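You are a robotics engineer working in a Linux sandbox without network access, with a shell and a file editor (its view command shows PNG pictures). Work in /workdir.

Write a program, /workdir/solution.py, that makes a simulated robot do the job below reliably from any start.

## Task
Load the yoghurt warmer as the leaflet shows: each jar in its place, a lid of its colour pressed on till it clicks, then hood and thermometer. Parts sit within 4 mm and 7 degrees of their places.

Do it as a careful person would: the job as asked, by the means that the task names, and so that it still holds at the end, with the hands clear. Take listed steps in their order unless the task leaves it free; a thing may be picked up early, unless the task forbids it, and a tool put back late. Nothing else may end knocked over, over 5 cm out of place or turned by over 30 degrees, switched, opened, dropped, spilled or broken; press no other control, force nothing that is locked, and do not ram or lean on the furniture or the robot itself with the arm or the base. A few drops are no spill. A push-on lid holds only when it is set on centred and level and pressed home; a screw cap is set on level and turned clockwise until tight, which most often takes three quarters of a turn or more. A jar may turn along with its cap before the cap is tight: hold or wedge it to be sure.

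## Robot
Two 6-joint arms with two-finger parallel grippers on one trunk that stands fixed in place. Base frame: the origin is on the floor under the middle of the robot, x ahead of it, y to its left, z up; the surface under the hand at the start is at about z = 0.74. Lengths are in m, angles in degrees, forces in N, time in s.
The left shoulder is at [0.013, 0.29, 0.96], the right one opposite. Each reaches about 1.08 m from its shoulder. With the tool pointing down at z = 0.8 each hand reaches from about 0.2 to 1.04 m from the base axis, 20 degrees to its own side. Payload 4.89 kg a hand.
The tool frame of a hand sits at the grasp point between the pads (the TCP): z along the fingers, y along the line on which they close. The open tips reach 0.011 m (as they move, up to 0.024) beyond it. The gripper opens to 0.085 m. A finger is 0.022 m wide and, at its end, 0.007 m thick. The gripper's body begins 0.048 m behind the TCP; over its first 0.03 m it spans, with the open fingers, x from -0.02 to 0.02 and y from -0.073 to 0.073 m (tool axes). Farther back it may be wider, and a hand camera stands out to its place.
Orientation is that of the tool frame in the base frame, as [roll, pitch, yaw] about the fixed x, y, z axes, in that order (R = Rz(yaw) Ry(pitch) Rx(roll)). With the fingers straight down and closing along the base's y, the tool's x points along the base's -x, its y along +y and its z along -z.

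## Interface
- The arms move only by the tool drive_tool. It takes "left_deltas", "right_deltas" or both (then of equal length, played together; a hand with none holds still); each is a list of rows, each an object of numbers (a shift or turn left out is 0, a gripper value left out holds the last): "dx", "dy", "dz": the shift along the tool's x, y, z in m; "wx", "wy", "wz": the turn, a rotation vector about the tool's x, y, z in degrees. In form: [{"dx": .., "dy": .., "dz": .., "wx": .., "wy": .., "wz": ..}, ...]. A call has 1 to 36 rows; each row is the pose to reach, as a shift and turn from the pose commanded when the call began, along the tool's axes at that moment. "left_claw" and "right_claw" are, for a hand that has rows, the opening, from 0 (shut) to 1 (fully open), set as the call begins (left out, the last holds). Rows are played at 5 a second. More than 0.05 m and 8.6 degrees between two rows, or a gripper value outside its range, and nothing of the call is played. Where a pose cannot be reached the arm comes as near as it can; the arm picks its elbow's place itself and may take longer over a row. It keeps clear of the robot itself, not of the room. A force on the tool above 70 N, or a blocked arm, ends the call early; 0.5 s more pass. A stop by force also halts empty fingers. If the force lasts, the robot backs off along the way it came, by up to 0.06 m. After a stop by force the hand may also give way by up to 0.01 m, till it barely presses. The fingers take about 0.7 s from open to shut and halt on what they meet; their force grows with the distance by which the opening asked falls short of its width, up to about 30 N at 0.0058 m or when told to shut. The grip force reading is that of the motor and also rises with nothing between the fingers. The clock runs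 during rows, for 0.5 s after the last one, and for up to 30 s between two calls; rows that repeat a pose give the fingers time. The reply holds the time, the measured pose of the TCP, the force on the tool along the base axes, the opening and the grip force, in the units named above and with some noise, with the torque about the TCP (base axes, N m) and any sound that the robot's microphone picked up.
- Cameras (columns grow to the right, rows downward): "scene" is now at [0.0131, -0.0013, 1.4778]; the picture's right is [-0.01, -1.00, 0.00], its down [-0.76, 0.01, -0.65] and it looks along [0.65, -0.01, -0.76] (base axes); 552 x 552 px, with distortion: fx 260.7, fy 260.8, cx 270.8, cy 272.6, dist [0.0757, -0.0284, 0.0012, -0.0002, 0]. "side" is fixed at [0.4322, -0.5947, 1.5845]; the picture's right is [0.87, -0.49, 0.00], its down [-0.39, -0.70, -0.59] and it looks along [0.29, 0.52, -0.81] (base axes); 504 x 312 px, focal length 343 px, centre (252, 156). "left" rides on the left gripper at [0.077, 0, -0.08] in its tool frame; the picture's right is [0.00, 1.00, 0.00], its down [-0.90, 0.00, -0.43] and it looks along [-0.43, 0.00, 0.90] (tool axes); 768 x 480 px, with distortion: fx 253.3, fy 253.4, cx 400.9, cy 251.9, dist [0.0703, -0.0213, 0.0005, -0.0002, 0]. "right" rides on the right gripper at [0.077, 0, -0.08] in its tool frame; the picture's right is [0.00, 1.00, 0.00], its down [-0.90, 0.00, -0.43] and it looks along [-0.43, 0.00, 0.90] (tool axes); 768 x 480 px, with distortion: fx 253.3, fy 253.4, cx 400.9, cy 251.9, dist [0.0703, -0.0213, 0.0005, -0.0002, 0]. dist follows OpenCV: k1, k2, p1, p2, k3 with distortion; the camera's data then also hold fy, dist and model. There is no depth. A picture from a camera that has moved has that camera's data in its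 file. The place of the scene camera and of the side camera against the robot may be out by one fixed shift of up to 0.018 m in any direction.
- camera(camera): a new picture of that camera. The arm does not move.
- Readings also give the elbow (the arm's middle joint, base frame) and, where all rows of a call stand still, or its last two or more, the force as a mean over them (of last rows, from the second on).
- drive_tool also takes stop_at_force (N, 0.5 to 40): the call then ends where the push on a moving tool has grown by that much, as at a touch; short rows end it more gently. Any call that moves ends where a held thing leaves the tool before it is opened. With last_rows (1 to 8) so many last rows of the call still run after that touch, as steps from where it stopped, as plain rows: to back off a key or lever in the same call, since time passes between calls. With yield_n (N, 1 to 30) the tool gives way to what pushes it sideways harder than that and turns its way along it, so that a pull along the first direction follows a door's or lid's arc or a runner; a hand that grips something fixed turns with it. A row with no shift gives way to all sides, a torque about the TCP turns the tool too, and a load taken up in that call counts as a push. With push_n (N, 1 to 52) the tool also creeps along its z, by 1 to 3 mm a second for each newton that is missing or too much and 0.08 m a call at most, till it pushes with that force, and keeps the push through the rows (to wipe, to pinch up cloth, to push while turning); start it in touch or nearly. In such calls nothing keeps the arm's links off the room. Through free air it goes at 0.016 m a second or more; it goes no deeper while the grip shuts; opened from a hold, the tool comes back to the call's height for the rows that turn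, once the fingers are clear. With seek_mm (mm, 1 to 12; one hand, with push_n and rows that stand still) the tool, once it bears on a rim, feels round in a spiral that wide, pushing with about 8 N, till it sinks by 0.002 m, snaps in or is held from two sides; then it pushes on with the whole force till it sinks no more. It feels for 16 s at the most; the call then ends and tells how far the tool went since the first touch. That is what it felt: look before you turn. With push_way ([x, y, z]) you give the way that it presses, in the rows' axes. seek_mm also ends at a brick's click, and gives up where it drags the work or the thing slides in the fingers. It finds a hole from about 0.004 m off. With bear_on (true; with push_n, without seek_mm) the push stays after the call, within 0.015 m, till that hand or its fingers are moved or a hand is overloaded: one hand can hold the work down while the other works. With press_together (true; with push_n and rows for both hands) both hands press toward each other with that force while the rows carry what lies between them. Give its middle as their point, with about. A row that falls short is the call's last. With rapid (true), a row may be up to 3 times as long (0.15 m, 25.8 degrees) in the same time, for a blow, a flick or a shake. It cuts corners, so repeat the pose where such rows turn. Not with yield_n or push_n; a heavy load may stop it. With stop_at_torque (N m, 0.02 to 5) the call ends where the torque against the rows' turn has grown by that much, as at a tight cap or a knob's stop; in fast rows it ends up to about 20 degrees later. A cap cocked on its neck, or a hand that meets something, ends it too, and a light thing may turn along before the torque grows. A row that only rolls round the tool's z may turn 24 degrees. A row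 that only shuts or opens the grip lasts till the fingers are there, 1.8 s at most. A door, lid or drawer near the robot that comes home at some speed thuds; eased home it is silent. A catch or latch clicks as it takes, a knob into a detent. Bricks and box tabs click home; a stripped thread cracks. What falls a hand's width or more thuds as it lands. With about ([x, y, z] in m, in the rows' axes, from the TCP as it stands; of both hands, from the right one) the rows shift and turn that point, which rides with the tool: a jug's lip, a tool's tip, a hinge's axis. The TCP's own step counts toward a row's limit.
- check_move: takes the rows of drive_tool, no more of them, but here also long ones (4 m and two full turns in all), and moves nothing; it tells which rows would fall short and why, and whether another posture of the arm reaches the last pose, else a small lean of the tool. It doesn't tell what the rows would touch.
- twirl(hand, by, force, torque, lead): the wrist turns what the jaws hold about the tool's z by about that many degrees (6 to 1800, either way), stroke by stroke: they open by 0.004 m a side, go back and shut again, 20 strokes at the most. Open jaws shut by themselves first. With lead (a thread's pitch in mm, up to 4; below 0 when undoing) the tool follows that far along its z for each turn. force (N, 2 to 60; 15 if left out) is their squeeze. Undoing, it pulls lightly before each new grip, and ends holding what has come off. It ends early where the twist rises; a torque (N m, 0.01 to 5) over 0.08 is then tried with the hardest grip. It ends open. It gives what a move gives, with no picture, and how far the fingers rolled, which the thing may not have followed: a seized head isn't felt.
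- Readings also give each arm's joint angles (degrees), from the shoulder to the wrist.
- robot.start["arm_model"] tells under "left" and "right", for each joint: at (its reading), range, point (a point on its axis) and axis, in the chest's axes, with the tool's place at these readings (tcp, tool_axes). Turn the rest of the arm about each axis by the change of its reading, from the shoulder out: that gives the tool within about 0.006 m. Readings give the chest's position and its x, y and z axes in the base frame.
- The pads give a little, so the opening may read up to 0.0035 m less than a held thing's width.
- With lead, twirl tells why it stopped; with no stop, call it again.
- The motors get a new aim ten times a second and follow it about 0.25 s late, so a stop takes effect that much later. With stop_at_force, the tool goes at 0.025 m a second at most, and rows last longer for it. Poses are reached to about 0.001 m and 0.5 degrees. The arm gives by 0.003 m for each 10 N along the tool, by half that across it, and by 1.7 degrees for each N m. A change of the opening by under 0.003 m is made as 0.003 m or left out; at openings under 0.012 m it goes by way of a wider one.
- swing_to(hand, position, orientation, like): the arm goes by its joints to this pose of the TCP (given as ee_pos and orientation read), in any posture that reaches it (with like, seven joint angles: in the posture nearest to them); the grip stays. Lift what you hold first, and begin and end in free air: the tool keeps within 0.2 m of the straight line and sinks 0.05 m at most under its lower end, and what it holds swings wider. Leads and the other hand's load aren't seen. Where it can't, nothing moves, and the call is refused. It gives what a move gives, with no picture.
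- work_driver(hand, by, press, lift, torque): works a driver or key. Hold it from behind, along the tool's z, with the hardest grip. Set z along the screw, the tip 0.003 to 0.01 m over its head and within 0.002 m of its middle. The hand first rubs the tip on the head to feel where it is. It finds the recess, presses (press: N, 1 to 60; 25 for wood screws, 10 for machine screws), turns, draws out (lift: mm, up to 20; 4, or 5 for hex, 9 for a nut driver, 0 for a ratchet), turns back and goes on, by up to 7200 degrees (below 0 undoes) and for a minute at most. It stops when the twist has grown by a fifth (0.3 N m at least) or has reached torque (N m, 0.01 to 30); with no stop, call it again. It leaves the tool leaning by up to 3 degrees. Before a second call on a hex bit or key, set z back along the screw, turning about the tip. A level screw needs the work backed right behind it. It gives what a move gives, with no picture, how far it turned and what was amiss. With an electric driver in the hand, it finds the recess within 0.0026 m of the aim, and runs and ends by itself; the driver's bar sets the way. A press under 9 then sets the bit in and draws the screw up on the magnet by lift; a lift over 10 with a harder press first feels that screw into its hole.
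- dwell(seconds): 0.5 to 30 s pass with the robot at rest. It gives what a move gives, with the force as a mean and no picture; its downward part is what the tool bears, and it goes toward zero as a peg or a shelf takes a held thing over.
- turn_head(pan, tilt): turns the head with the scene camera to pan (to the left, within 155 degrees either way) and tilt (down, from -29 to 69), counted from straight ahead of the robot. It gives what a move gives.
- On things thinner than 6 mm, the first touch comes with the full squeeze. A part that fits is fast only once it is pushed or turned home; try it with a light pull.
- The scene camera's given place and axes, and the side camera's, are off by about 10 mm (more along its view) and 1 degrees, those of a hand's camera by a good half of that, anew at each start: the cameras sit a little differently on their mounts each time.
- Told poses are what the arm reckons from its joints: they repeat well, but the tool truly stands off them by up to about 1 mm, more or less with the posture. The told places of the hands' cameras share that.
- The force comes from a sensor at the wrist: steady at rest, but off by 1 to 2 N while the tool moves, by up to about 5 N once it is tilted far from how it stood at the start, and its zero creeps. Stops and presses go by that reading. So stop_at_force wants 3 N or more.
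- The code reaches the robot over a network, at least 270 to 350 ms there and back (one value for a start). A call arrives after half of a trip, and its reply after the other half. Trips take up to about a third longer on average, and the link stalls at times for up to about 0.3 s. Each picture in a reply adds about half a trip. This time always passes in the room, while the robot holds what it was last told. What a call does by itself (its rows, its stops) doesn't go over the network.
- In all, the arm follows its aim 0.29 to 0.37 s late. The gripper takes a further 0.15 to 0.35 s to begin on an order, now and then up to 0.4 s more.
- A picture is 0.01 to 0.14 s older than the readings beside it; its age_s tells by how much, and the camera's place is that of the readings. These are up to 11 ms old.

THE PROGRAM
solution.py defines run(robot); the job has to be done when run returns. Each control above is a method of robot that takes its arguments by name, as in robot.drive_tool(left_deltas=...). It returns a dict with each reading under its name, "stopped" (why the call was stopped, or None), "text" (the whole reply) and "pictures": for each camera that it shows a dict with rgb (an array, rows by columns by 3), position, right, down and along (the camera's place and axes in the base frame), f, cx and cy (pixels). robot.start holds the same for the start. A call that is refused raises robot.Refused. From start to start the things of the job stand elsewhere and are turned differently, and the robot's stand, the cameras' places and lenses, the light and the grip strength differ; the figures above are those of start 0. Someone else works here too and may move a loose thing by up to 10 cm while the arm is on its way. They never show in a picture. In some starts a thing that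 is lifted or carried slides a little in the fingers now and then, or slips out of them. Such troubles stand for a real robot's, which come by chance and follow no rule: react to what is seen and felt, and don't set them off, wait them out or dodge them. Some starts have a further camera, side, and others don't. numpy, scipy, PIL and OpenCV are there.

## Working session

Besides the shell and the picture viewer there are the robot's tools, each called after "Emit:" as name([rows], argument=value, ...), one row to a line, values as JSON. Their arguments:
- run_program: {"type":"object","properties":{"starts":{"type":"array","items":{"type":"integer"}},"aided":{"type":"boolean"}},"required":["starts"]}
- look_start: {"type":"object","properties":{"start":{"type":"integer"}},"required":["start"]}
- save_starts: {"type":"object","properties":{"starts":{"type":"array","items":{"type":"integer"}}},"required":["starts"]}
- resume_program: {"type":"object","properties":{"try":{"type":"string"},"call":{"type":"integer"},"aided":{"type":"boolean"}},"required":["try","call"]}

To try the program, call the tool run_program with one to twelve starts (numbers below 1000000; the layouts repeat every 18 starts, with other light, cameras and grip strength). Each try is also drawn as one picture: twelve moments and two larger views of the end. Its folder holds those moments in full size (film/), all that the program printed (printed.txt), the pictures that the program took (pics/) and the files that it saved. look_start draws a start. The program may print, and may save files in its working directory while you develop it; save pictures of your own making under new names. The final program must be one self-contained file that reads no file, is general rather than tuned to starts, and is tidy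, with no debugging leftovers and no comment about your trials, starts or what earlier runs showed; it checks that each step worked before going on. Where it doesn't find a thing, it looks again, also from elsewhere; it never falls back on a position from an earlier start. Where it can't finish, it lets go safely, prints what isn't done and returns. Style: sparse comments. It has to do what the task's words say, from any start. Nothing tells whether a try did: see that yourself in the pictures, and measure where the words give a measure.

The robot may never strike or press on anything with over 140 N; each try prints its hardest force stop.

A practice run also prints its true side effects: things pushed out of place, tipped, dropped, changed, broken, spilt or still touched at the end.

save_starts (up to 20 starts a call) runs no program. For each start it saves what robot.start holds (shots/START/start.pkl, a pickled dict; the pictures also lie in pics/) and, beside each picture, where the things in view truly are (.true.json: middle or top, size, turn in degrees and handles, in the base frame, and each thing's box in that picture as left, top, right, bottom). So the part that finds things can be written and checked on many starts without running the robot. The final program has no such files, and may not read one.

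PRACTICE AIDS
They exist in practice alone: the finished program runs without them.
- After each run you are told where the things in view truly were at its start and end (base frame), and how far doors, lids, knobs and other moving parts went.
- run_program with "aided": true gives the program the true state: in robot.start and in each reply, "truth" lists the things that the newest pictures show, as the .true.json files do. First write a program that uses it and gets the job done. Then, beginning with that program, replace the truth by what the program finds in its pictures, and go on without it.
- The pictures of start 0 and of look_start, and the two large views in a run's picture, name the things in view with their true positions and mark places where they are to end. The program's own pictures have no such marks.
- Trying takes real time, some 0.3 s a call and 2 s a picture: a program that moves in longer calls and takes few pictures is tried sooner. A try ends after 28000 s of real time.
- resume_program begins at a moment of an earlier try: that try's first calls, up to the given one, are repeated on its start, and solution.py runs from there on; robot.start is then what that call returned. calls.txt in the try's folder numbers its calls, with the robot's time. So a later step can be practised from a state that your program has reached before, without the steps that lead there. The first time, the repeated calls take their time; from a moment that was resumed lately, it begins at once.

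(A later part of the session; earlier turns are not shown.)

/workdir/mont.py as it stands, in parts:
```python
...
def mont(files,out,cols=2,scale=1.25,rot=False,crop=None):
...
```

```bash
cd /workdir; cat mont.py; for s in 66 67 68 69 70 71; do ls runs/043_start$s/pics | tail -2; done; ls runs/043_start68; grep -n -i -E "slip|left the|thud" runs/043_start68/calls.txt | head; head -5 runs/043_start68/calls.txt
```

```text
import sys,glob
from PIL import Image
def mont(files,out,cols=2,scale=1.25,rot=False,crop=None):
    ims=[Image.open(f).convert('RGB') if isinstance(f,str) else Image.fromarray(f) for f in files]
    if crop: ims=[i.crop(crop) for i in ims]
    if rot: ims=[i.rotate(180) for i in ims]
    w,h=int(max(i.width for i in ims)*scale),int(max(i.height for i in ims)*scale)
    W=Image.new('RGB',(w*cols,h*((len(ims)+cols-1)//cols)))
    for k,i in enumerate(ims): W.paste(i.resize((int(i.width*scale),int(i.height*scale)),Image.LANCZOS),(k%cols*w,k//cols*h))
    W.save(out)
411_left.json
411_left.png
381_left.json
381_left.png
489_left.json
489_left.png
489_right.json
489_right.png
393_left.json
393_left.png
437_left.json
437_left.png
calls.txt
film
film.png
pics
printed.txt
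solution.py
1 1.4 s drive_tool
2 3.0 s drive_tool
3 6.3 s drive_tool
4 8.1 s drive_tool
5 8.3 s camera
```

```bash
cd /workdir && sed -n 1,420p solution.py
```

```text
"""Loads the yoghurt warmer: rack, jars, lids, hood, thermometer."""
from collections import namedtuple
from contextlib import suppress
from copy import copy
from dataclasses import dataclass
from functools import lru_cache
from itertools import cycle, islice, permutations, product
from operator import itemgetter

import cv2
import numpy as np
from scipy.optimize import least_squares
from scipy.spatial.transform import Rotation

MM = 0.001
TABLE = 0.74
UP = np.array([0.0, 0.0, 1.0])
FIRST = itemgetter(0)
COLOURS = ("white", "green", "purple")
HUES = dict(zip(COLOURS, ("grey", "green", "purple")))

# Heights count from a part's own foot.
WARMER_FLOOR, WARMER_LEDGE, WARMER_TOP = 10 * MM, 44 * MM, 50.8 * MM
RACK_PLATE, POST_TOP, POST_OFFSET = 21 * MM, 58 * MM, 36 * MM
HOLE_PITCH, HOLE_ROW = 72 * MM, 37 * MM
JAR_TOP, LID_TOP, LID_SEAT = 57.8 * MM, 12.4 * MM, 50 * MM
JAR_RADIUS, LID_RADIUS = 25 * MM, 27 * MM
YOGHURT_PROFILE = np.array([(22.8, 2.5), (22.8, 44), (20, 51.6)]) * MM
HOOD_TOP, KNOB_TOP = 38.2 * MM, 62 * MM
DIAL_RADIUS, DIAL_HALF, STEM_END, STEM_WIDTH = 18 * MM, 6.5 * MM, 65.5 * MM, 5 * MM
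BLOCK_TOP = 55 * MM
LEAFLET_HALF, LEAFLET_SLANT, LEAFLET_SLOPE = 0.21, 0.3, 60


def turn(axis, degrees):
    return Rotation.from_euler(axis, degrees, degrees=True).as_matrix()


def wrap(degrees, period=360.0):
    return (degrees + period / 2) % period - period / 2


def length(vectors):
    return np.linalg.norm(vectors, axis=-1)


def unit(vectors):
    return vectors / length(vectors)[..., None]


class Frame:
    """A rigid pose; calling it maps local points into the parent frame."""

    def __init__(self, origin, axes=np.eye(3)):
        self.origin, self.axes = np.array(origin, float), axes

    def __call__(self, points):
        return np.asarray(points) @ self.axes.T + self.origin

    def __matmul__(self, other):
        return Frame(self(other.origin), self.axes @ other.axes)

    def inverse(self):
        return Frame(-self.origin @ self.axes, self.axes.T)

    @property
    def xy(self):
        return self.origin[:2]

    @property
    def yaw(self):
        return np.degrees(np.arctan2(self.axes[1, 0], self.axes[0, 0]))

    @property
    def lean(self):
        return np.degrees(np.arccos(min(abs(self.axes[2, 2]), 1)))

    @property
    def rotation(self):
        return Rotation.from_matrix(self.axes).as_rotvec(degrees=True)

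    def shifted(self, shift):
        return Frame(self.origin + shift, self.axes)

    def spun(self, degrees):
        return Frame(self.origin, turn("z", degrees) @ self.axes)


def flat(xy, height=0.0, yaw=0.0):
    return Frame([xy[0], xy[1], TABLE + height], turn("z", yaw))


# ---------------------------------------------------------------- pictures

def tip_reach(opening):
    """How far the fingertips stand out beyond the TCP."""
    return np.sqrt(0.057 ** 2 - (opening / 2 - 0.006) ** 2) - 0.0328


def lattice(xs, ys, zs):
    return np.stack(np.meshgrid(xs, ys, zs, indexing="ij"), -1).reshape(-1, 3)


def tool_frame(reply, side):
    return Frame(reply[side + "_ee_pos"], turn("xyz", reply[side + "_orientation"]))


def log_tones(picture):
    """Log brightness, red against green, blue against green."""
    smooth = cv2.GaussianBlur(np.float32(picture["rgb"]), (0, 0), 0.7)
    red, green, blue = cv2.split(np.log(smooth + 8))
    return cv2.merge([(red + green + blue) / 3, red - green, blue - green])


def table_grey(picture):
    some = log_tones(picture)[:280:3, ::3].reshape(-1, 3)
    dull = (abs(some[:, 1] - 0.07) < 0.2) & (abs(some[:, 2] + 0.1) < 0.25)
    return np.median(some[dull & (some[:, 0] > 3.9)], axis=0)


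class View:
    """A hand camera's picture, in tones relative to the table's grey."""

    def __init__(self, reply, side, mount, grey):
        self.picture = picture = reply["pictures"][side]
        axes = np.column_stack([picture["right"], picture["down"], picture["along"]])
        self.told = Frame(picture["position"], Rotation.from_matrix(axes).as_matrix())
        self.tool = tool_frame(reply, side)
        self.opening = reply[side + "_grip_width"]
        self.grey = grey
        self.remount(mount)

    def camera_with(self, mount):
        return self.told @ Frame(mount[:3], Rotation.from_rotvec(mount[3:]).as_matrix())

    def remount(self, mount):
        """Applies the camera's mounting error and blanks out the gripper."""
        self.camera = self.camera_with(mount)
        half, tip = self.opening / 2, tip_reach(self.opening)
        pad = lattice([-0.011, 0.011], [half, half + 0.012], [tip - 0.045, tip])
        link = np.r_[lattice([-0.017, 0.017], [half - 0.001, half + 0.026], [tip - 0.041]),
                     lattice([-0.02, 0.02], [0.012, 0.073], [-0.07])]
        palm = lattice([-0.02, 0.02], [0, 0.04], [-0.07, -0.047])
        self.image = log_tones(self.picture) - self.grey
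        for part, mirror in product((pad, link, palm), (1, -1)):
            self.blank(self.tool(part * [1, mirror, 1]))

    def blank(self, corners):
        hull = cv2.convexHull(np.int32(self.project(corners)))
        cv2.fillConvexPoly(self.image, hull, (np.nan,) * 3)
        cv2.polylines(self.image, [hull], True, (np.nan,) * 3, 6)

    def without(self, things):
        """A copy in which these things are blanked out."""
        view = copy(self)
        view.image = self.image.copy()
        for thing in things:
            for solid in thing.kind.solids:
                view.blank(thing.pose(solid.points))
        return view

    def project(self, points, camera=None):
        camera, lens = camera or self.camera, self.picture
        local = (points - camera.origin) @ camera.axes
        depth = np.maximum(local[..., 2], 0.005)
        x, y = local[..., 0] / depth, local[..., 1] / depth
        k1, k2, p1, p2, k3 = lens.get("dist", np.zeros(5))
        r2 = np.minimum(x * x + y * y, 3.0)
        gain = 1 + r2 * (k1 + r2 * (k2 + r2 * k3))
        u = x * gain + 2 * p1 * x * y + p2 * (r2 + 2 * x * x)
        v = y * gain + 2 * p2 * x * y + p1 * (r2 + 2 * y * y)
        return np.stack([lens["f"] * u + lens["cx"] - 0.5,
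                         lens.get("fy", lens["f"]) * v + lens["cy"] - 0.5], -1)

    def sample(self, points):
        """Tones at a 2-D array of points; NaN where they are out of sight."""
        return cv2.remap(self.image, np.float32(self.project(points)), None,
                         cv2.INTER_LINEAR, borderValue=(np.nan,) * 3)


# ---------------------------------------------------------------- outlines

def ramp(value, low, high):
    return np.clip((value - low) / (high - low), 0, 1)


TINTS = {
    "white": lambda v, r, b: ramp(v, 0.05, 0.25) * ramp(abs(r) + abs(b), 0.35, 0.2),
    "green": lambda v, r, b: ramp(np.minimum(-b, -2 * r), 0.1, 0.25),
    "purple": lambda v, r, b: ramp(np.minimum(b, 2 * r), 0.08, 0.2),
    "blue": lambda v, r, b: ramp(np.minimum(b, -r), 0.18, 0.32),
    "teal": lambda v, r, b: ramp(-r - 2 * abs(b - 0.1), 0.15, 0.35),
    "wood": lambda v, r, b: ramp(np.minimum(r, -b), 0.08, 0.18),
    "clear": lambda v, r, b: ramp(b - r, 0.04, 0.14) * ramp(abs(r) + abs(b), 0.6, 0.4),
    "grey": lambda v, r, b: ramp(abs(r) + abs(b), 0.25, 0.12),
}


def tint(name, tones):
    return TINTS[name](tones[..., 0], tones[..., 1], tones[..., 2])


def dot(a, b):
    return np.einsum("...i,...i", a, b)


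def border(name):
    """Cue for a step in colour that has the named tint on its inner side."""
    def cue(inner, _, outer):
        step = inner - outer
        size = np.maximum(step[..., 0], 0) if name == "white" else np.sqrt(dot(step, step))
        return tint(name, inner) * size
    return cue


def excess(inner, middle, outer):
    """What is left of a thin line's colour after taking away any blend of its two sides."""
    span, offset = outer - inner, middle - inner
    return offset - span * np.clip(dot(offset, span) / (dot(span, span) + 1e-6), 0, 1)[..., None]


def streak(*tones):
    return 2 * length(excess(*tones))


def glass_streak(*tones):
    rest = excess(*tones)
    return 2 * np.maximum(rest[..., 0], 0) + 4 * np.maximum(rest[..., 2] - rest[..., 1], 0)


def bright_streak(inner, middle, outer):
    return 2 * np.maximum(middle[..., 0] - np.maximum(inner[..., 0], outer[..., 0]), 0)


def brighter(inner, _, outer):
    return np.maximum(inner[..., 0] - outer[..., 0], 0)


def darker(inner, middle, outer):
    return brighter(outer, middle, inner)


def shade(_, middle, outer):
    return 1.5 * np.maximum(outer[..., 0] - middle[..., 0], 0)


def bluer(inner, _, outer):
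    step = inner - outer
    return (1.5 * np.maximum(step[..., 2] - step[..., 1], 0) * tint("clear", inner)
            * ramp(step[..., 0], -0.6, -0.35))


# An edge is probed `gap` to either side of its points, along their outward normals.
# Where it faces the camera, the outline runs `wall` lower and `flare` farther out.
Edge = namedtuple("Edge", "points normals cue gap wall flare", defaults=[0, 0])


def ring(radius, height, cue, gap=0.6 * MM, centre=(0, 0), count=64):
    angles = np.linspace(0, 2 * np.pi, count, endpoint=False)
    normals = np.c_[np.cos(angles), np.sin(angles), np.zeros(count)]
    return Edge(normals * radius + [*centre, height], normals, cue, gap)


def line(start, end, height, cue, gap=0.6 * MM, count=24):
    along = unit(np.subtract(end, start, dtype=float))
    points = np.linspace([*start, height], [*end, height], count + 2)[1:-1]
    return Edge(points, np.tile([along[1], -along[0], 0], (count, 1)), cue, gap)


def joined(edges):
    return edges[0]._replace(points=np.concatenate([e.points for e in edges]),
                             normals=np.concatenate([e.normals for e in edges]))


def rectangle(a, b, height, cue, gap=0.6 * MM, count=24):
    corners = [(-a, -b), (a, -b), (a, b), (-a, b)]
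    return joined([line(corners[i - 1], corners[i], height, cue, gap, count) for i in range(4)])


HOLES = [(column * HOLE_PITCH, row * HOLE_ROW) for column in (-1, 0, 1) for row in (-1, 1)]
LID_SIDE = {c: [ring(26.3 * MM, LID_TOP, border(hue))._replace(wall=12.4 * MM)]
            for c, hue in HUES.items()}
LID = {**LID_SIDE, "white": [ring(26.5 * MM, LID_TOP, border("white"))]}
RIM = {c: [ring(21.45 * MM, JAR_TOP, streak if c == "purple" else glass_streak, 2 * MM, count=96)]
       for c in COLOURS}
JAR = {c: [ring(21.5 * MM, 50 * MM, border(c), 7 * MM),
           ring(20.5 * MM, 50 * MM, border(c), 3 * MM, count=32)] for c in COLOURS}
YOGHURT = {c: [ring(20 * MM, 51.6 * MM, border(hue))._replace(wall=49 * MM, flare=2.4 * MM)]
           for c, hue in HUES.items()}
WARMER = [rectangle(116.6 * MM, 81.6 * MM, WARMER_TOP, bright_streak, 2.2 * MM, 40),
          rectangle(109.6 * MM, 74.6 * MM, WARMER_LEDGE, darker, 1.5 * MM, 40)]
RACK = [joined([rectangle(108.5 * MM, 73.5 * MM, RACK_PLATE, border("blue"))._replace(wall=2 * MM)]
               + [ring(-26.2 * MM, RACK_PLATE, None, centre=h, count=32) for h in HOLES])]
KNOB = [ring(13.4 * MM, KNOB_TOP, border("teal"), count=48)._replace(wall=20 * MM),
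        ring(-3.2 * MM, KNOB_TOP - 3.3 * MM, brighter, count=24)]
HOOD = [rectangle(113.8 * MM, 78.9 * MM, HOOD_TOP, bluer, 1 * MM, 40)] + KNOB
BLOCK = [rectangle(25 * MM, 28 * MM, BLOCK_TOP, border("wood"), count=10)]
PAGE = Frame([0, 0, 6 * MM], turn("y", -LEAFLET_SLOPE))
LEAFLET = ([line((0, LEAFLET_HALF), (0, -LEAFLET_HALF), PAGE.origin[2], border("white"), 2 * MM)]
           + [Edge(PAGE([[up, s * LEAFLET_HALF, 0] for s in (-1, 1)] * 3),
                   np.array([[0.0, s, 0] for s in (-1, 1)] * 3), border("white"), 2 * MM)
              for up in (0.02, 0.08, 0.15, 0.23)])
STEM = line((DIAL_HALF + MM, 0), (STEM_END, 0), 0, bright_streak, 3.5 * MM, 20)
DIAL_SIDES = joined([line((x, -x), (x, x), 17.5 * MM, brighter, MM, 6)
                     for x in (-DIAL_HALF, DIAL_HALF)])
DIAL_GLINT = line((0, -5 * MM), (0, 5 * MM), 17.5 * MM, bright_streak, 9 * MM, 8)
DIAL_FACE = [ring(16.5 * MM, 0, brighter, MM)]
DIAL_SHADOW = ring(20 * MM, -DIAL_RADIUS, shade, 20 * MM, count=12)


# ---------------------------------------------------------------- finding

def sweep(views, shape, centre, reach, yaws=(0,), height=0.0, step=2 * MM, slack=0):
    """Scores a level shape at each place and turn; gives the best score and turn per place."""
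    margin = int(max(length(e.points[:, :2]).max() for e in shape) / step) + 2
    rows, columns = (2 * np.ceil(np.broadcast_to(reach, 2) / step) + 1).astype(int)
    xs, ys = (c + (np.arange(n + 2 * margin) - n // 2 - margin) * step
              for c, n in zip(centre, (rows, columns)))
    grow = np.ones((2 * slack + 1,) * 2, np.uint8)
    layers = []
    for edge in shape:
        plane = lattice(xs, ys, [TABLE + height + edge.points[0, 2]]).reshape(len(xs), -1, 3)
        total = np.zeros((16, len(xs), len(ys)), np.float32)
        weights = np.zeros_like(total)
        gap = np.hypot(edge.gap / step, 1.3)
        for view in views:
            middle = np.concatenate([view.sample(strip) for strip in np.array_split(plane, 8)])
            weight = np.float32(unit(view.camera.origin - plane)[..., 2] ** 4)
            for k, angle in enumerate(np.arange(8) * np.pi / 8):
                sides = [cv2.warpAffine(middle, np.array([[1, 0, s * np.sin(angle)],
                                                          [0, 1, s * np.cos(angle)]]),
                                        (len(ys), len(xs)), borderMode=cv2.BORDER_REPLICATE)
                         for s in (gap, -gap)]
                for way, (inner, outer) in ((k, sides), (k + 8, sides[::-1])):
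                    cue = edge.cue(inner, middle, outer)
                    seen = ~np.isnan(cue)
                    cue = np.where(seen, cue * cue / (cue * cue + 0.03), 0)
                    total[way] += weight * cv2.dilate(cue, grow) * seen
                    weights[way] += weight * seen
        layers.append(total / (weights + 0.02 * len(views)))
    best = np.zeros((rows, columns), np.float32)
    best_yaw = np.zeros_like(best)
    for yaw in yaws:
        score, axes = np.zeros_like(best), turn("z", yaw)
        for edge, layer in zip(shape, layers):
            cells = np.rint(edge.points @ axes.T / step).astype(int) + margin
            normals = edge.normals @ axes.T
            ways = np.rint(np.arctan2(normals[:, 1], normals[:, 0]) * 8 / np.pi).astype(int)
            for (i, j, _), k in zip(cells, ways):
                score += layer[k, i:i + rows, j:j + columns]
        best_yaw[score > best] = yaw
        best = np.maximum(best, score)
    places = lattice(xs[margin:-margin], ys[margin:-margin], [TABLE + height])
    return best.ravel() / sum(len(e.points) for e in shape), places, best_yaw.ravel()


def peaks(swept, count=1, apart=0.04):
    """The best separate (score, pose) pairs of a sweep."""
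    scores, places, yaws = swept
    found = []
    for _ in range(count):
        i = scores.argmax()
        found.append((scores[i], Frame(places[i], turn("z", yaws[i]))))
        scores = np.where(length(places - places[i]) < apart, 0, scores)
    return found


def outline(view, edge, pose):
    facing = dot(pose.inverse()(view.camera.origin) - edge.points, edge.normals) > 0
    foot = edge.points + edge.normals * edge.flare - UP * edge.wall
    return edge._replace(points=np.where(facing[:, None], foot, edge.points))


def trace(view, edge, pose, reach):
    """Follows each normal to the strongest cue: pixel, pixel-to-metre normal, found, visible."""
    step = 0.2 * MM
    n, gap = int(reach / step), int(round(edge.gap / step))
    points, normals = pose(edge.points), edge.normals @ pose.axes.T
    tangents = np.cross(pose.axes[:, 2], normals)
    probes = points[:, None] + normals[:, None] * np.arange(-n - gap, n + gap + 1)[:, None] * step
    tones = sum(view.sample(probes + tangents[:, None] * s * MM) for s in (-0.6, 0, 0.6)) / 3
    cue = edge.cue(tones[:, :-2 * gap], tones[:, gap:-gap], tones[:, 2 * gap:])
    steep = unit(view.camera.origin - points) @ pose.axes[:, 2] > 0.25
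    visible = steep & ~np.isnan(cue).any(axis=1)
    cue = np.nan_to_num(cue)
    offsets = np.arange(-n, n + 1) * step
    top = (cue * (1 - 0.3 * (offsets / reach) ** 2)).argmax(axis=1)
    strength = cue[np.arange(len(cue)), top]
    crest = np.maximum(cue - 0.7 * strength[:, None], 0)
    crest *= abs(offsets - offsets[top, None]) < 1.1 * MM
    shift = crest @ offsets / (crest.sum(axis=1) + 1e-9)
    hits = points + normals * shift[:, None]
    pixels = view.project(hits)
    across = (view.project(hits + tangents * MM) - pixels)[:, ::-1] * [1, -1]
    across *= MM / (dot(view.project(hits + normals * MM) - pixels, across)[:, None] + 1e-12)
    return pixels, across, visible & (strength > 0.05) & (top > 0) & (top < 2 * n), visible


# Freedoms of a fit: how far a pose may stray, along and about the pivot's axes (mm, degrees).
SLIDE, LEVEL, FREE = (20, 20, 0, 0, 0, 0), (20, 20, 0, 0, 0, 10), (4, 4, 4, 3, 3, 2)
Fit = namedtuple("Fit", "pose support seen")


def fit(views, shape, pose, freedom, reaches=(4, 2.5, 1.6), pivot=None):
    """Draws an outline onto the pictures; support is the share of its visible part that matches."""
    spread = np.r_[np.multiply(freedom[:3], MM), np.radians(freedom[3:])]
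    free = np.flatnonzero(spread)
    pivot = pivot or Frame(pose(np.concatenate([e.points for e in shape]).mean(axis=0)))
    local = pivot.inverse() @ pose

    def moved(values):
        change = np.zeros(6)
        change[free] = values * spread[free]
        return pivot @ Frame(change[:3], Rotation.from_rotvec(change[3:]).as_matrix()) @ local

    def misses(values):
        frame = moved(values)
        return np.concatenate([dot(view.project(frame(points)) - pixels, across)[found]
                               for view, points, pixels, across, found, _ in traces])
```

```bash
cd /workdir && python -c "
import glob
from mont import mont
fs=[sorted(glob.glob('runs/043_start%d/pics/*.png'%s))[-1] for s in range(66,72)]
print(fs)
mont(fs,'v/a.png',cols=3,scale=.9,rot=True,crop=(130,20,670,480))"; md5sum solution.py
```

```text
['runs/043_start66/pics/411_left.png', 'runs/043_start67/pics/381_left.png', 'runs/043_start68/pics/489_left.png', 'runs/043_start69/pics/489_right.png', 'runs/043_start70/pics/393_left.png', 'runs/043_start71/pics/437_left.png']
6e596727ac693156749fc928238c241b  solution.py
```

View /workdir/v/a.png

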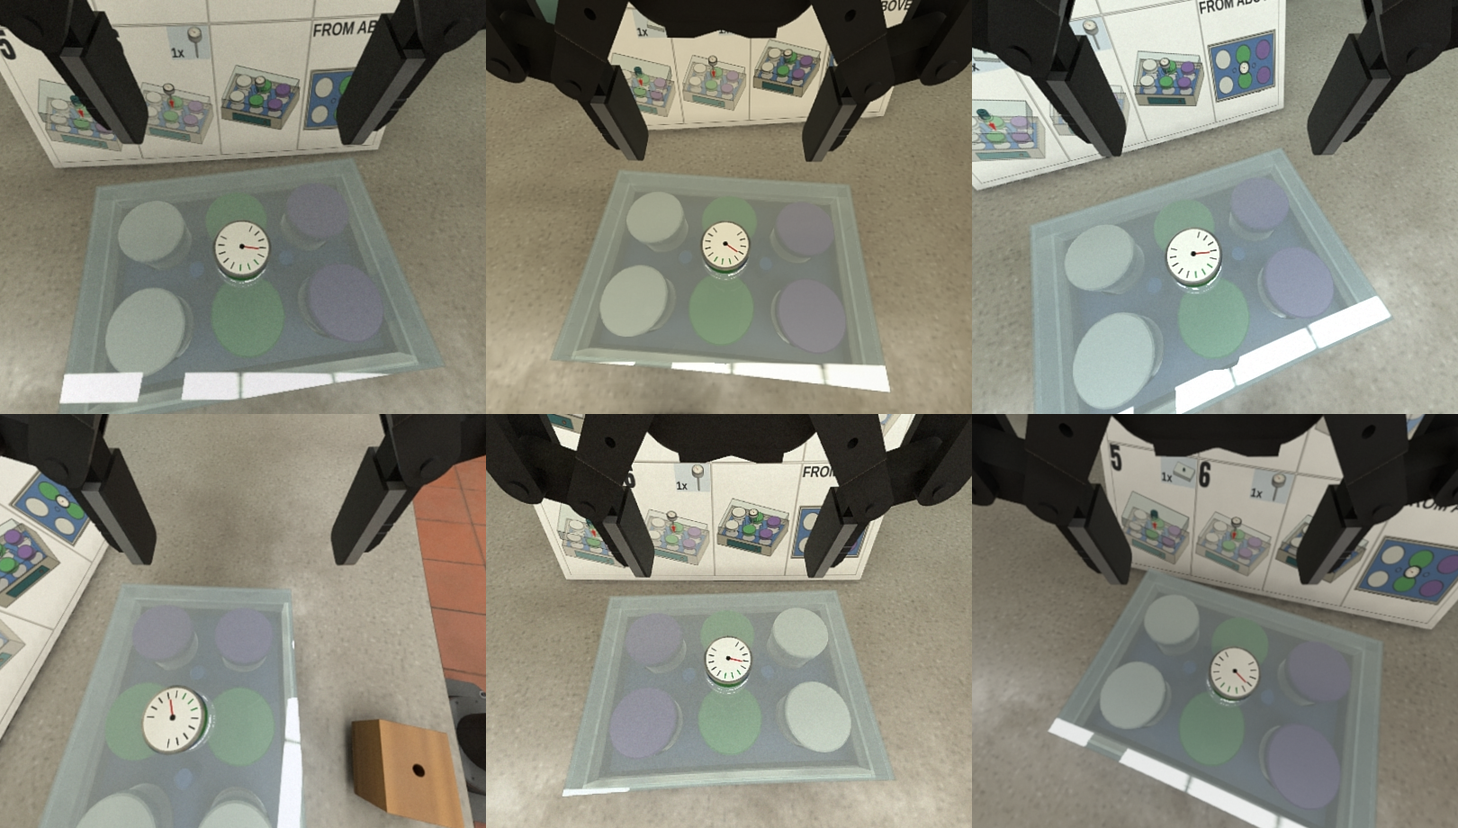

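Emit:
run_program(starts=[72,73,74,75,76,77])

```text
start 72: the program ran to its end; ended at 781 s after 323 calls; force stops 0; side effects: none; picture: runs/044_start72/film.png
truly, at the start (base frame, m): yoghurt warmer middle [0.749, 0.014, 0.765], turned -3.0 degrees; jar rack middle [0.839, 0.419, 0.769], turned -179.0 degrees; plain yoghurt jar middle [0.971, -0.198, 0.769], turned 114.0 degrees; plain yoghurt jar middle [0.664, -0.272, 0.769], turned 151.0 degrees; pandan yoghurt jar middle [0.659, -0.437, 0.769], turned -24.0 degrees; pandan yoghurt jar middle [0.754, 0.169, 0.769], turned 2.0 degrees; taro yoghurt jar middle [0.887, -0.306, 0.769], turned -162.0 degrees; taro yoghurt jar middle [0.783, -0.254, 0.769], turned 163.0 degrees; warmer hood middle [0.608, 0.332, 0.771], turned -90.0 degrees; dial thermometer middle [0.641, -0.138, 0.758], turned -28.0 degrees; jar lid middle [0.55, -0.077, 0.746], turned -88.0 degrees; jar lid middle [0.839, -0.399, 0.746], turned -132.0 degrees; jar lid middle [0.727, -0.131, 0.746], turned 29.0 degrees; jar lid middle [0.549, -0.238, 0.746], turned -95.0 degrees; jar lid middle [0.816, -0.153, 0.746], turned 36.0 degrees; jar lid middle [0.726, -0.356, 0.746], turned 166.0 degrees
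truly, at the end (base frame, m): yoghurt warmer middle [0.749, 0.014, 0.765], turned -3.0 degrees; jar rack middle [0.75, 0.015, 0.779], turned 177.0 degrees; plain yoghurt jar middle [0.681, 0.057, 0.779], turned 20.0 degrees; plain yoghurt jar middle [0.675, -0.017, 0.779], turned 177.0 degrees; pandan yoghurt jar middle [0.747, -0.021, 0.779], turned 48.0 degrees; pandan yoghurt jar middle [0.752, 0.051, 0.779], turned -47.0 degrees; taro yoghurt jar middle [0.823, 0.048, 0.779], turned -134.0 degrees; taro yoghurt jar middle [0.819, -0.026, 0.779], turned -170.0 degrees; warmer hood middle [0.749, 0.014, 0.815], turned 176.0 degrees; dial thermometer middle [0.749, 0.014, 0.824], turned 61.0 degrees; jar lid middle [0.681, 0.057, 0.805], turned -91.0 degrees; jar lid middle [0.675, -0.017, 0.805], turned -121.0 degrees; jar lid middle [0.747, -0.021, 0.805], turned 5.0 degrees; jar lid middle [0.752, 0.051, 0.805], turned -83.0 degrees; jar lid middle [0.823, 0.048, 0.805], turned 17.0 degrees; jar lid middle [0.819, -0.026, 0.805], turned 178.0 degrees
The warmer is loaded.

start 73: the program ran to its end; ended at 873 s after 354 calls; force stops 0; side effects: none; picture: runs/044_start73/film.png
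truly, at the start (base frame, m): yoghurt warmer middle [0.662, 0.182, 0.765], turned -90.0 degrees; jar rack middle [0.71, 0.463, 0.769], turned -90.0 degrees; plain yoghurt jar middle [0.574, -0.294, 0.769], turned 135.0 degrees; plain yoghurt jar middle [0.577, -0.017, 0.769], turned -95.0 degrees; pandan yoghurt jar middle [0.662, -0.12, 0.769], turned -174.0 degrees; pandan yoghurt jar middle [0.697, -0.005, 0.769], turned 166.0 degrees; taro yoghurt jar middle [0.661, -0.274, 0.769], turned 82.0 degrees; taro yoghurt jar middle [0.907, -0.166, 0.769], turned 53.0 degrees; warmer hood middle [0.516, 0.473, 0.771], turned 101.0 degrees; dial thermometer middle [0.434, 0.185, 0.758], turned -24.0 degrees; jar lid middle [0.814, -0.099, 0.746], turned 29.0 degrees; jar lid middle [0.573, -0.142, 0.746], turned -110.0 degrees; jar lid middle [0.498, 0.051, 0.746], turned -24.0 degrees; jar lid middle [0.489, -0.29, 0.746], turned -95.0 degrees; jar lid middle [0.468, -0.07, 0.746], turned -54.0 degrees; jar lid middle [0.486, -0.179, 0.746], turned -25.0 degrees
truly, at the end (base frame, m): yoghurt warmer middle [0.662, 0.182, 0.765], turned -90.0 degrees; jar rack middle [0.663, 0.183, 0.779], turned -90.0 degrees; plain yoghurt jar middle [0.627, 0.255, 0.779], turned 165.0 degrees; plain yoghurt jar middle [0.702, 0.254, 0.779], turned -110.0 degrees; pandan yoghurt jar middle [0.701, 0.183, 0.779], turned -159.0 degrees; pandan yoghurt jar middle [0.627, 0.183, 0.779], turned 151.0 degrees; taro yoghurt jar middle [0.7, 0.111, 0.779], turned 112.0 degrees; taro yoghurt jar middle [0.626, 0.112, 0.779], turned 82.0 degrees; warmer hood middle [0.662, 0.182, 0.815], turned 90.0 degrees; dial thermometer middle [0.662, 0.182, 0.824], turned 86.0 degrees; jar lid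 middle [0.627, 0.255, 0.805], turned 42.0 degrees; jar lid middle [0.702, 0.254, 0.805], turned -95.0 degrees; jar lid middle [0.701, 0.183, 0.805], turned -24.0 degrees; jar lid middle [0.627, 0.183, 0.805], turned -80.0 degrees; jar lid middle [0.626, 0.112, 0.805], turned -40.0 degrees; jar lid middle [0.7, 0.111, 0.805], turned -25.0 degrees
The warmer is loaded.

start 74: the program ran to its end; ended at 1108 s after 458 calls; force stops 0; side effects: none; picture: runs/044_start74/film.png
truly, at the start (base frame, m): yoghurt warmer middle [0.715, 0.13, 0.765], turned -79.0 degrees; jar rack middle [0.756, 0.4, 0.769], turned -89.0 degrees; plain yoghurt jar middle [0.613, -0.289, 0.769], turned -33.0 degrees; plain yoghurt jar middle [0.712, -0.076, 0.769], turned -118.0 degrees; pandan yoghurt jar middle [0.969, -0.07, 0.769], turned 2.0 degrees; pandan yoghurt jar middle [0.852, -0.076, 0.769], turned -159.0 degrees; taro yoghurt jar middle [0.956, -0.239, 0.769], turned 117.0 degrees; taro yoghurt jar middle [0.803, -0.209, 0.769], turned -1.0 degrees; warmer hood middle [0.566, 0.433, 0.771], turned -98.0 degrees; dial thermometer middle [0.537, 0.257, 0.758], turned -179.0 degrees; jar lid middle [0.524, 0.034, 0.746], turned 133.0 degrees; jar lid middle [0.769, -0.296, 0.746], turned -90.0 degrees; jar lid middle [0.513, -0.056, 0.746], turned 34.0 degrees; jar lid middle [0.585, -0.373, 0.746], turned 99.0 degrees; jar lid middle [0.514, -0.189, 0.746], turned 21.0 degrees; jar lid middle [0.656, -0.178, 0.746], turned -94.0 degrees
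truly, at the end (base frame, m): yoghurt warmer middle [0.715, 0.13, 0.765], turned -79.0 degrees; jar rack middle [0.715, 0.13, 0.779], turned -80.0 degrees; plain yoghurt jar middle [0.666, 0.195, 0.779], turned 4.0 degrees; plain yoghurt jar middle [0.74, 0.207, 0.779], turned -122.0 degrees; pandan yoghurt jar middle [0.679, 0.125, 0.779], turned -17.0 degrees; pandan yoghurt jar middle [0.753, 0.137, 0.779], turned -149.0 degrees; taro yoghurt jar middle [0.692, 0.053, 0.779], turned 157.0 degrees; taro yoghurt jar middle [0.765, 0.067, 0.779], turned 22.0 degrees; warmer hood middle [0.716, 0.131, 0.815], turned -79.0 degrees; dial thermometer middle [0.716, 0.131, 0.824], turned 100.0 degrees; jar lid middle [0.74, 0.207, 0.805], turned 146.0 degrees; jar lid middle [0.666, 0.195, 0.805], turned -79.0 degrees; jar lid middle [0.753, 0.137, 0.805], turned 44.0 degrees; jar lid middle [0.679, 0.125, 0.805], turned 124.0 degrees; jar lid middle [0.765, 0.067, 0.805], turned 32.0 degrees; jar lid middle [0.692, 0.053, 0.805], turned -99.0 degrees
Setback: the rack slipped out of the fingers.
Setback: the fingers missed the white lid.
The warmer is loaded.

start 75: the program ran to its end; ended at 964 s after 389 calls; force stops 0; side effects: none; picture: runs/044_start75/film.png
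truly, at the start (base frame, m): yoghurt warmer middle [0.742, 0.283, 0.765], turned 89.0 degrees; jar rack middle [0.828, 0.587, 0.769], turned -95.0 degrees; plain yoghurt jar middle [0.843, -0.078, 0.769], turned -125.0 degrees; plain yoghurt jar middle [0.716, 0.042, 0.769], turned -15.0 degrees; pandan yoghurt jar middle [0.81, -0.199, 0.769], turned -25.0 degrees; pandan yoghurt jar middle [0.631, 0.089, 0.769], turned 82.0 degrees; taro yoghurt jar middle [0.609, -0.155, 0.769], turned 118.0 degrees; taro yoghurt jar middle [0.742, -0.048, 0.769], turned -55.0 degrees; warmer hood middle [0.63, 0.542, 0.771], turned -88.0 degrees; dial thermometer middle [0.844, 0.024, 0.758], turned 8.0 degrees; jar lid middle [0.542, 0.033, 0.746], turned -102.0 degrees; jar lid middle [0.72, -0.136, 0.746], turned 56.0 degrees; jar lid middle [0.624, -0.036, 0.746], turned 82.0 degrees; jar lid middle [0.547, -0.06, 0.746], turned 88.0 degrees; jar lid middle [0.56, 0.17, 0.746], turned 19.0 degrees; jar lid middle [0.985, -0.068, 0.746], turned 129.0 degrees
truly, at the end (base frame, m): yoghurt warmer middle [0.743, 0.283, 0.765], turned 89.0 degrees; jar rack middle [0.744, 0.283, 0.779], turned -91.0 degrees; plain yoghurt jar middle [0.706, 0.212, 0.779], turned -67.0 degrees; plain yoghurt jar middle [0.779, 0.21, 0.779], turned -32.0 degrees; pandan yoghurt jar middle [0.708, 0.284, 0.779], turned 4.0 degrees; pandan yoghurt jar middle [0.781, 0.283, 0.779], turned 96.0 degrees; taro yoghurt jar middle [0.708, 0.355, 0.779], turned 117.0 degrees; taro yoghurt jar middle [0.781, 0.355, 0.779], turned -11.0 degrees; warmer hood middle [0.743, 0.283, 0.815], turned -91.0 degrees; dial thermometer middle [0.742, 0.283, 0.824], turned 104.0 degrees; jar lid middle [0.706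, 0.212, 0.805], turned -88.0 degrees; jar lid middle [0.779, 0.21, 0.805], turned 70.0 degrees; jar lid middle [0.781, 0.283, 0.805], turned 96.0 degrees; jar lid middle [0.708, 0.284, 0.805], turned 102.0 degrees; jar lid middle [0.781, 0.355, 0.805], turned 63.0 degrees; jar lid middle [0.708, 0.355, 0.805], turned 142.0 degrees
Setback: the fingers missed the rack.
The warmer is loaded.

start 76: the program ran to its end; ended at 817 s after 333 calls; force stops 0; side effects: none; picture: runs/044_start76/film.png
truly, at the start (base frame, m): yoghurt warmer middle [0.798, 0.217, 0.765], turned 97.0 degrees; jar rack middle [0.812, 0.522, 0.769], turned 76.0 degrees; plain yoghurt jar middle [0.874, -0.087, 0.769], turned 111.0 degrees; plain yoghurt jar middle [0.563, 0.134, 0.769], turned 148.0 degrees; pandan yoghurt jar middle [0.95, -0.188, 0.769], turned 99.0 degrees; pandan yoghurt jar middle [0.65, 0.114, 0.769], turned -51.0 degrees; taro yoghurt jar middle [0.647, -0.142, 0.769], turned -120.0 degrees; taro yoghurt jar middle [0.765, -0.231, 0.769], turned -32.0 degrees; warmer hood middle [0.607, 0.456, 0.771], turned -90.0 degrees; dial thermometer middle [0.559, 0.257, 0.758], turned -5.0 degrees; jar lid middle [0.557, -0.08, 0.746], turned -60.0 degrees; jar lid middle [0.661, 0.025, 0.746], turned 162.0 degrees; jar lid middle [0.862, 0.036, 0.746], turned 168.0 degrees; jar lid middle [0.595, -0.275, 0.746], turned 11.0 degrees; jar lid middle [0.562, 0.02, 0.746], turned -86.0 degrees; jar lid middle [0.759, 0.005, 0.746], turned -165.0 degrees
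truly, at the end (base frame, m): yoghurt warmer middle [0.798, 0.217, 0.765], turned 97.0 degrees; jar rack middle [0.798, 0.218, 0.779], turned 97.0 degrees; plain yoghurt jar middle [0.771, 0.143, 0.779], turned 133.0 degrees; plain yoghurt jar middle [0.844, 0.151, 0.779], turned 154.0 degrees; pandan yoghurt jar middle [0.762, 0.214, 0.779], turned 106.0 degrees; pandan yoghurt jar middle [0.835, 0.223, 0.779], turned -44.0 degrees; taro yoghurt jar middle [0.827, 0.294, 0.779], turned -127.0 degrees; taro yoghurt jar middle [0.754, 0.285, 0.779], turned -25.0 degrees; warmer hood middle [0.799, 0.217, 0.815], turned -83.0 degrees; dial thermometer middle [0.798, 0.217, 0.824], turned 93.0 degrees; jar lid middle [0.771, 0.143, 0.805], turned -39.0 degrees; jar lid middle [0.844, 0.151, 0.805], turned 168.0 degrees; jar lid middle [0.762, 0.214, 0.805], turned -171.0 degrees; jar lid middle [0.835, 0.223, 0.805], turned 33.0 degrees; jar lid middle [0.827, 0.294, 0.805], turned -79.0 degrees; jar lid middle [0.754, 0.285, 0.805], turned -144.0 degrees
The warmer is loaded.

start 77: the program ran to its end; ended at 834 s after 337 calls; force stops 0; side effects: none; picture: runs/044_start77/film.png
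truly, at the start (base frame, m): yoghurt warmer middle [0.761, 0.115, 0.765], turned -93.0 degrees; jar rack middle [0.807, 0.414, 0.769], turned -105.0 degrees; plain yoghurt jar middle [0.576, -0.205, 0.769], turned -1.0 degrees; plain yoghurt jar middle [0.657, -0.08, 0.769], turned -49.0 degrees; pandan yoghurt jar middle [0.971, -0.258, 0.769], turned -124.0 degrees; pandan yoghurt jar middle [0.889, -0.075, 0.769], turned 115.0 degrees; taro yoghurt jar middle [0.994, -0.103, 0.769], turned 23.0 degrees; taro yoghurt jar middle [0.776, -0.351, 0.769], turned 105.0 degrees; warmer hood middle [0.609, 0.441, 0.771], turned -92.0 degrees; dial thermometer middle [0.567, 0.065, 0.758], turned 91.0 degrees; jar lid middle [0.532, -0.004, 0.746], turned 104.0 degrees; jar lid middle [0.611, -0.331, 0.746], turned 10.0 degrees; jar lid middle [0.555, -0.099, 0.746], turned 54.0 degrees; jar lid middle [0.811, -0.164, 0.746], turned -160.0 degrees; jar lid middle [0.622, 0.001, 0.746], turned 96.0 degrees; jar lid middle [0.714, -0.202, 0.746], turned 71.0 degrees
truly, at the end (base frame, m): yoghurt warmer middle [0.761, 0.115, 0.765], turned -93.0 degrees; jar rack middle [0.762, 0.115, 0.779], turned -93.0 degrees; plain yoghurt jar middle [0.802, 0.185, 0.779], turned -4.0 degrees; plain yoghurt jar middle [0.729, 0.189, 0.779], turned -66.0 degrees; pandan yoghurt jar middle [0.725, 0.118, 0.779], turned -127.0 degrees; pandan yoghurt jar middle [0.8, 0.113, 0.779], turned 97.0 degrees; taro yoghurt jar middle [0.723, 0.045, 0.779], turned 50.0 degrees; taro yoghurt jar middle [0.795, 0.042, 0.779], turned 131.0 degrees; warmer hood middle [0.761, 0.115, 0.815], turned -93.0 degrees; dial thermometer middle [0.761, 0.116, 0.824], turned 114.0 degrees; jar lid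 middle [0.802, 0.185, 0.805], turned 117.0 degrees; jar lid middle [0.729, 0.189, 0.805], turned 22.0 degrees; jar lid middle [0.8, 0.113, 0.805], turned 51.0 degrees; jar lid middle [0.725, 0.118, 0.805], turned -149.0 degrees; jar lid middle [0.723, 0.045, 0.805], turned 93.0 degrees; jar lid middle [0.795, 0.042, 0.805], turned 68.0 degrees
The warmer is loaded.
```

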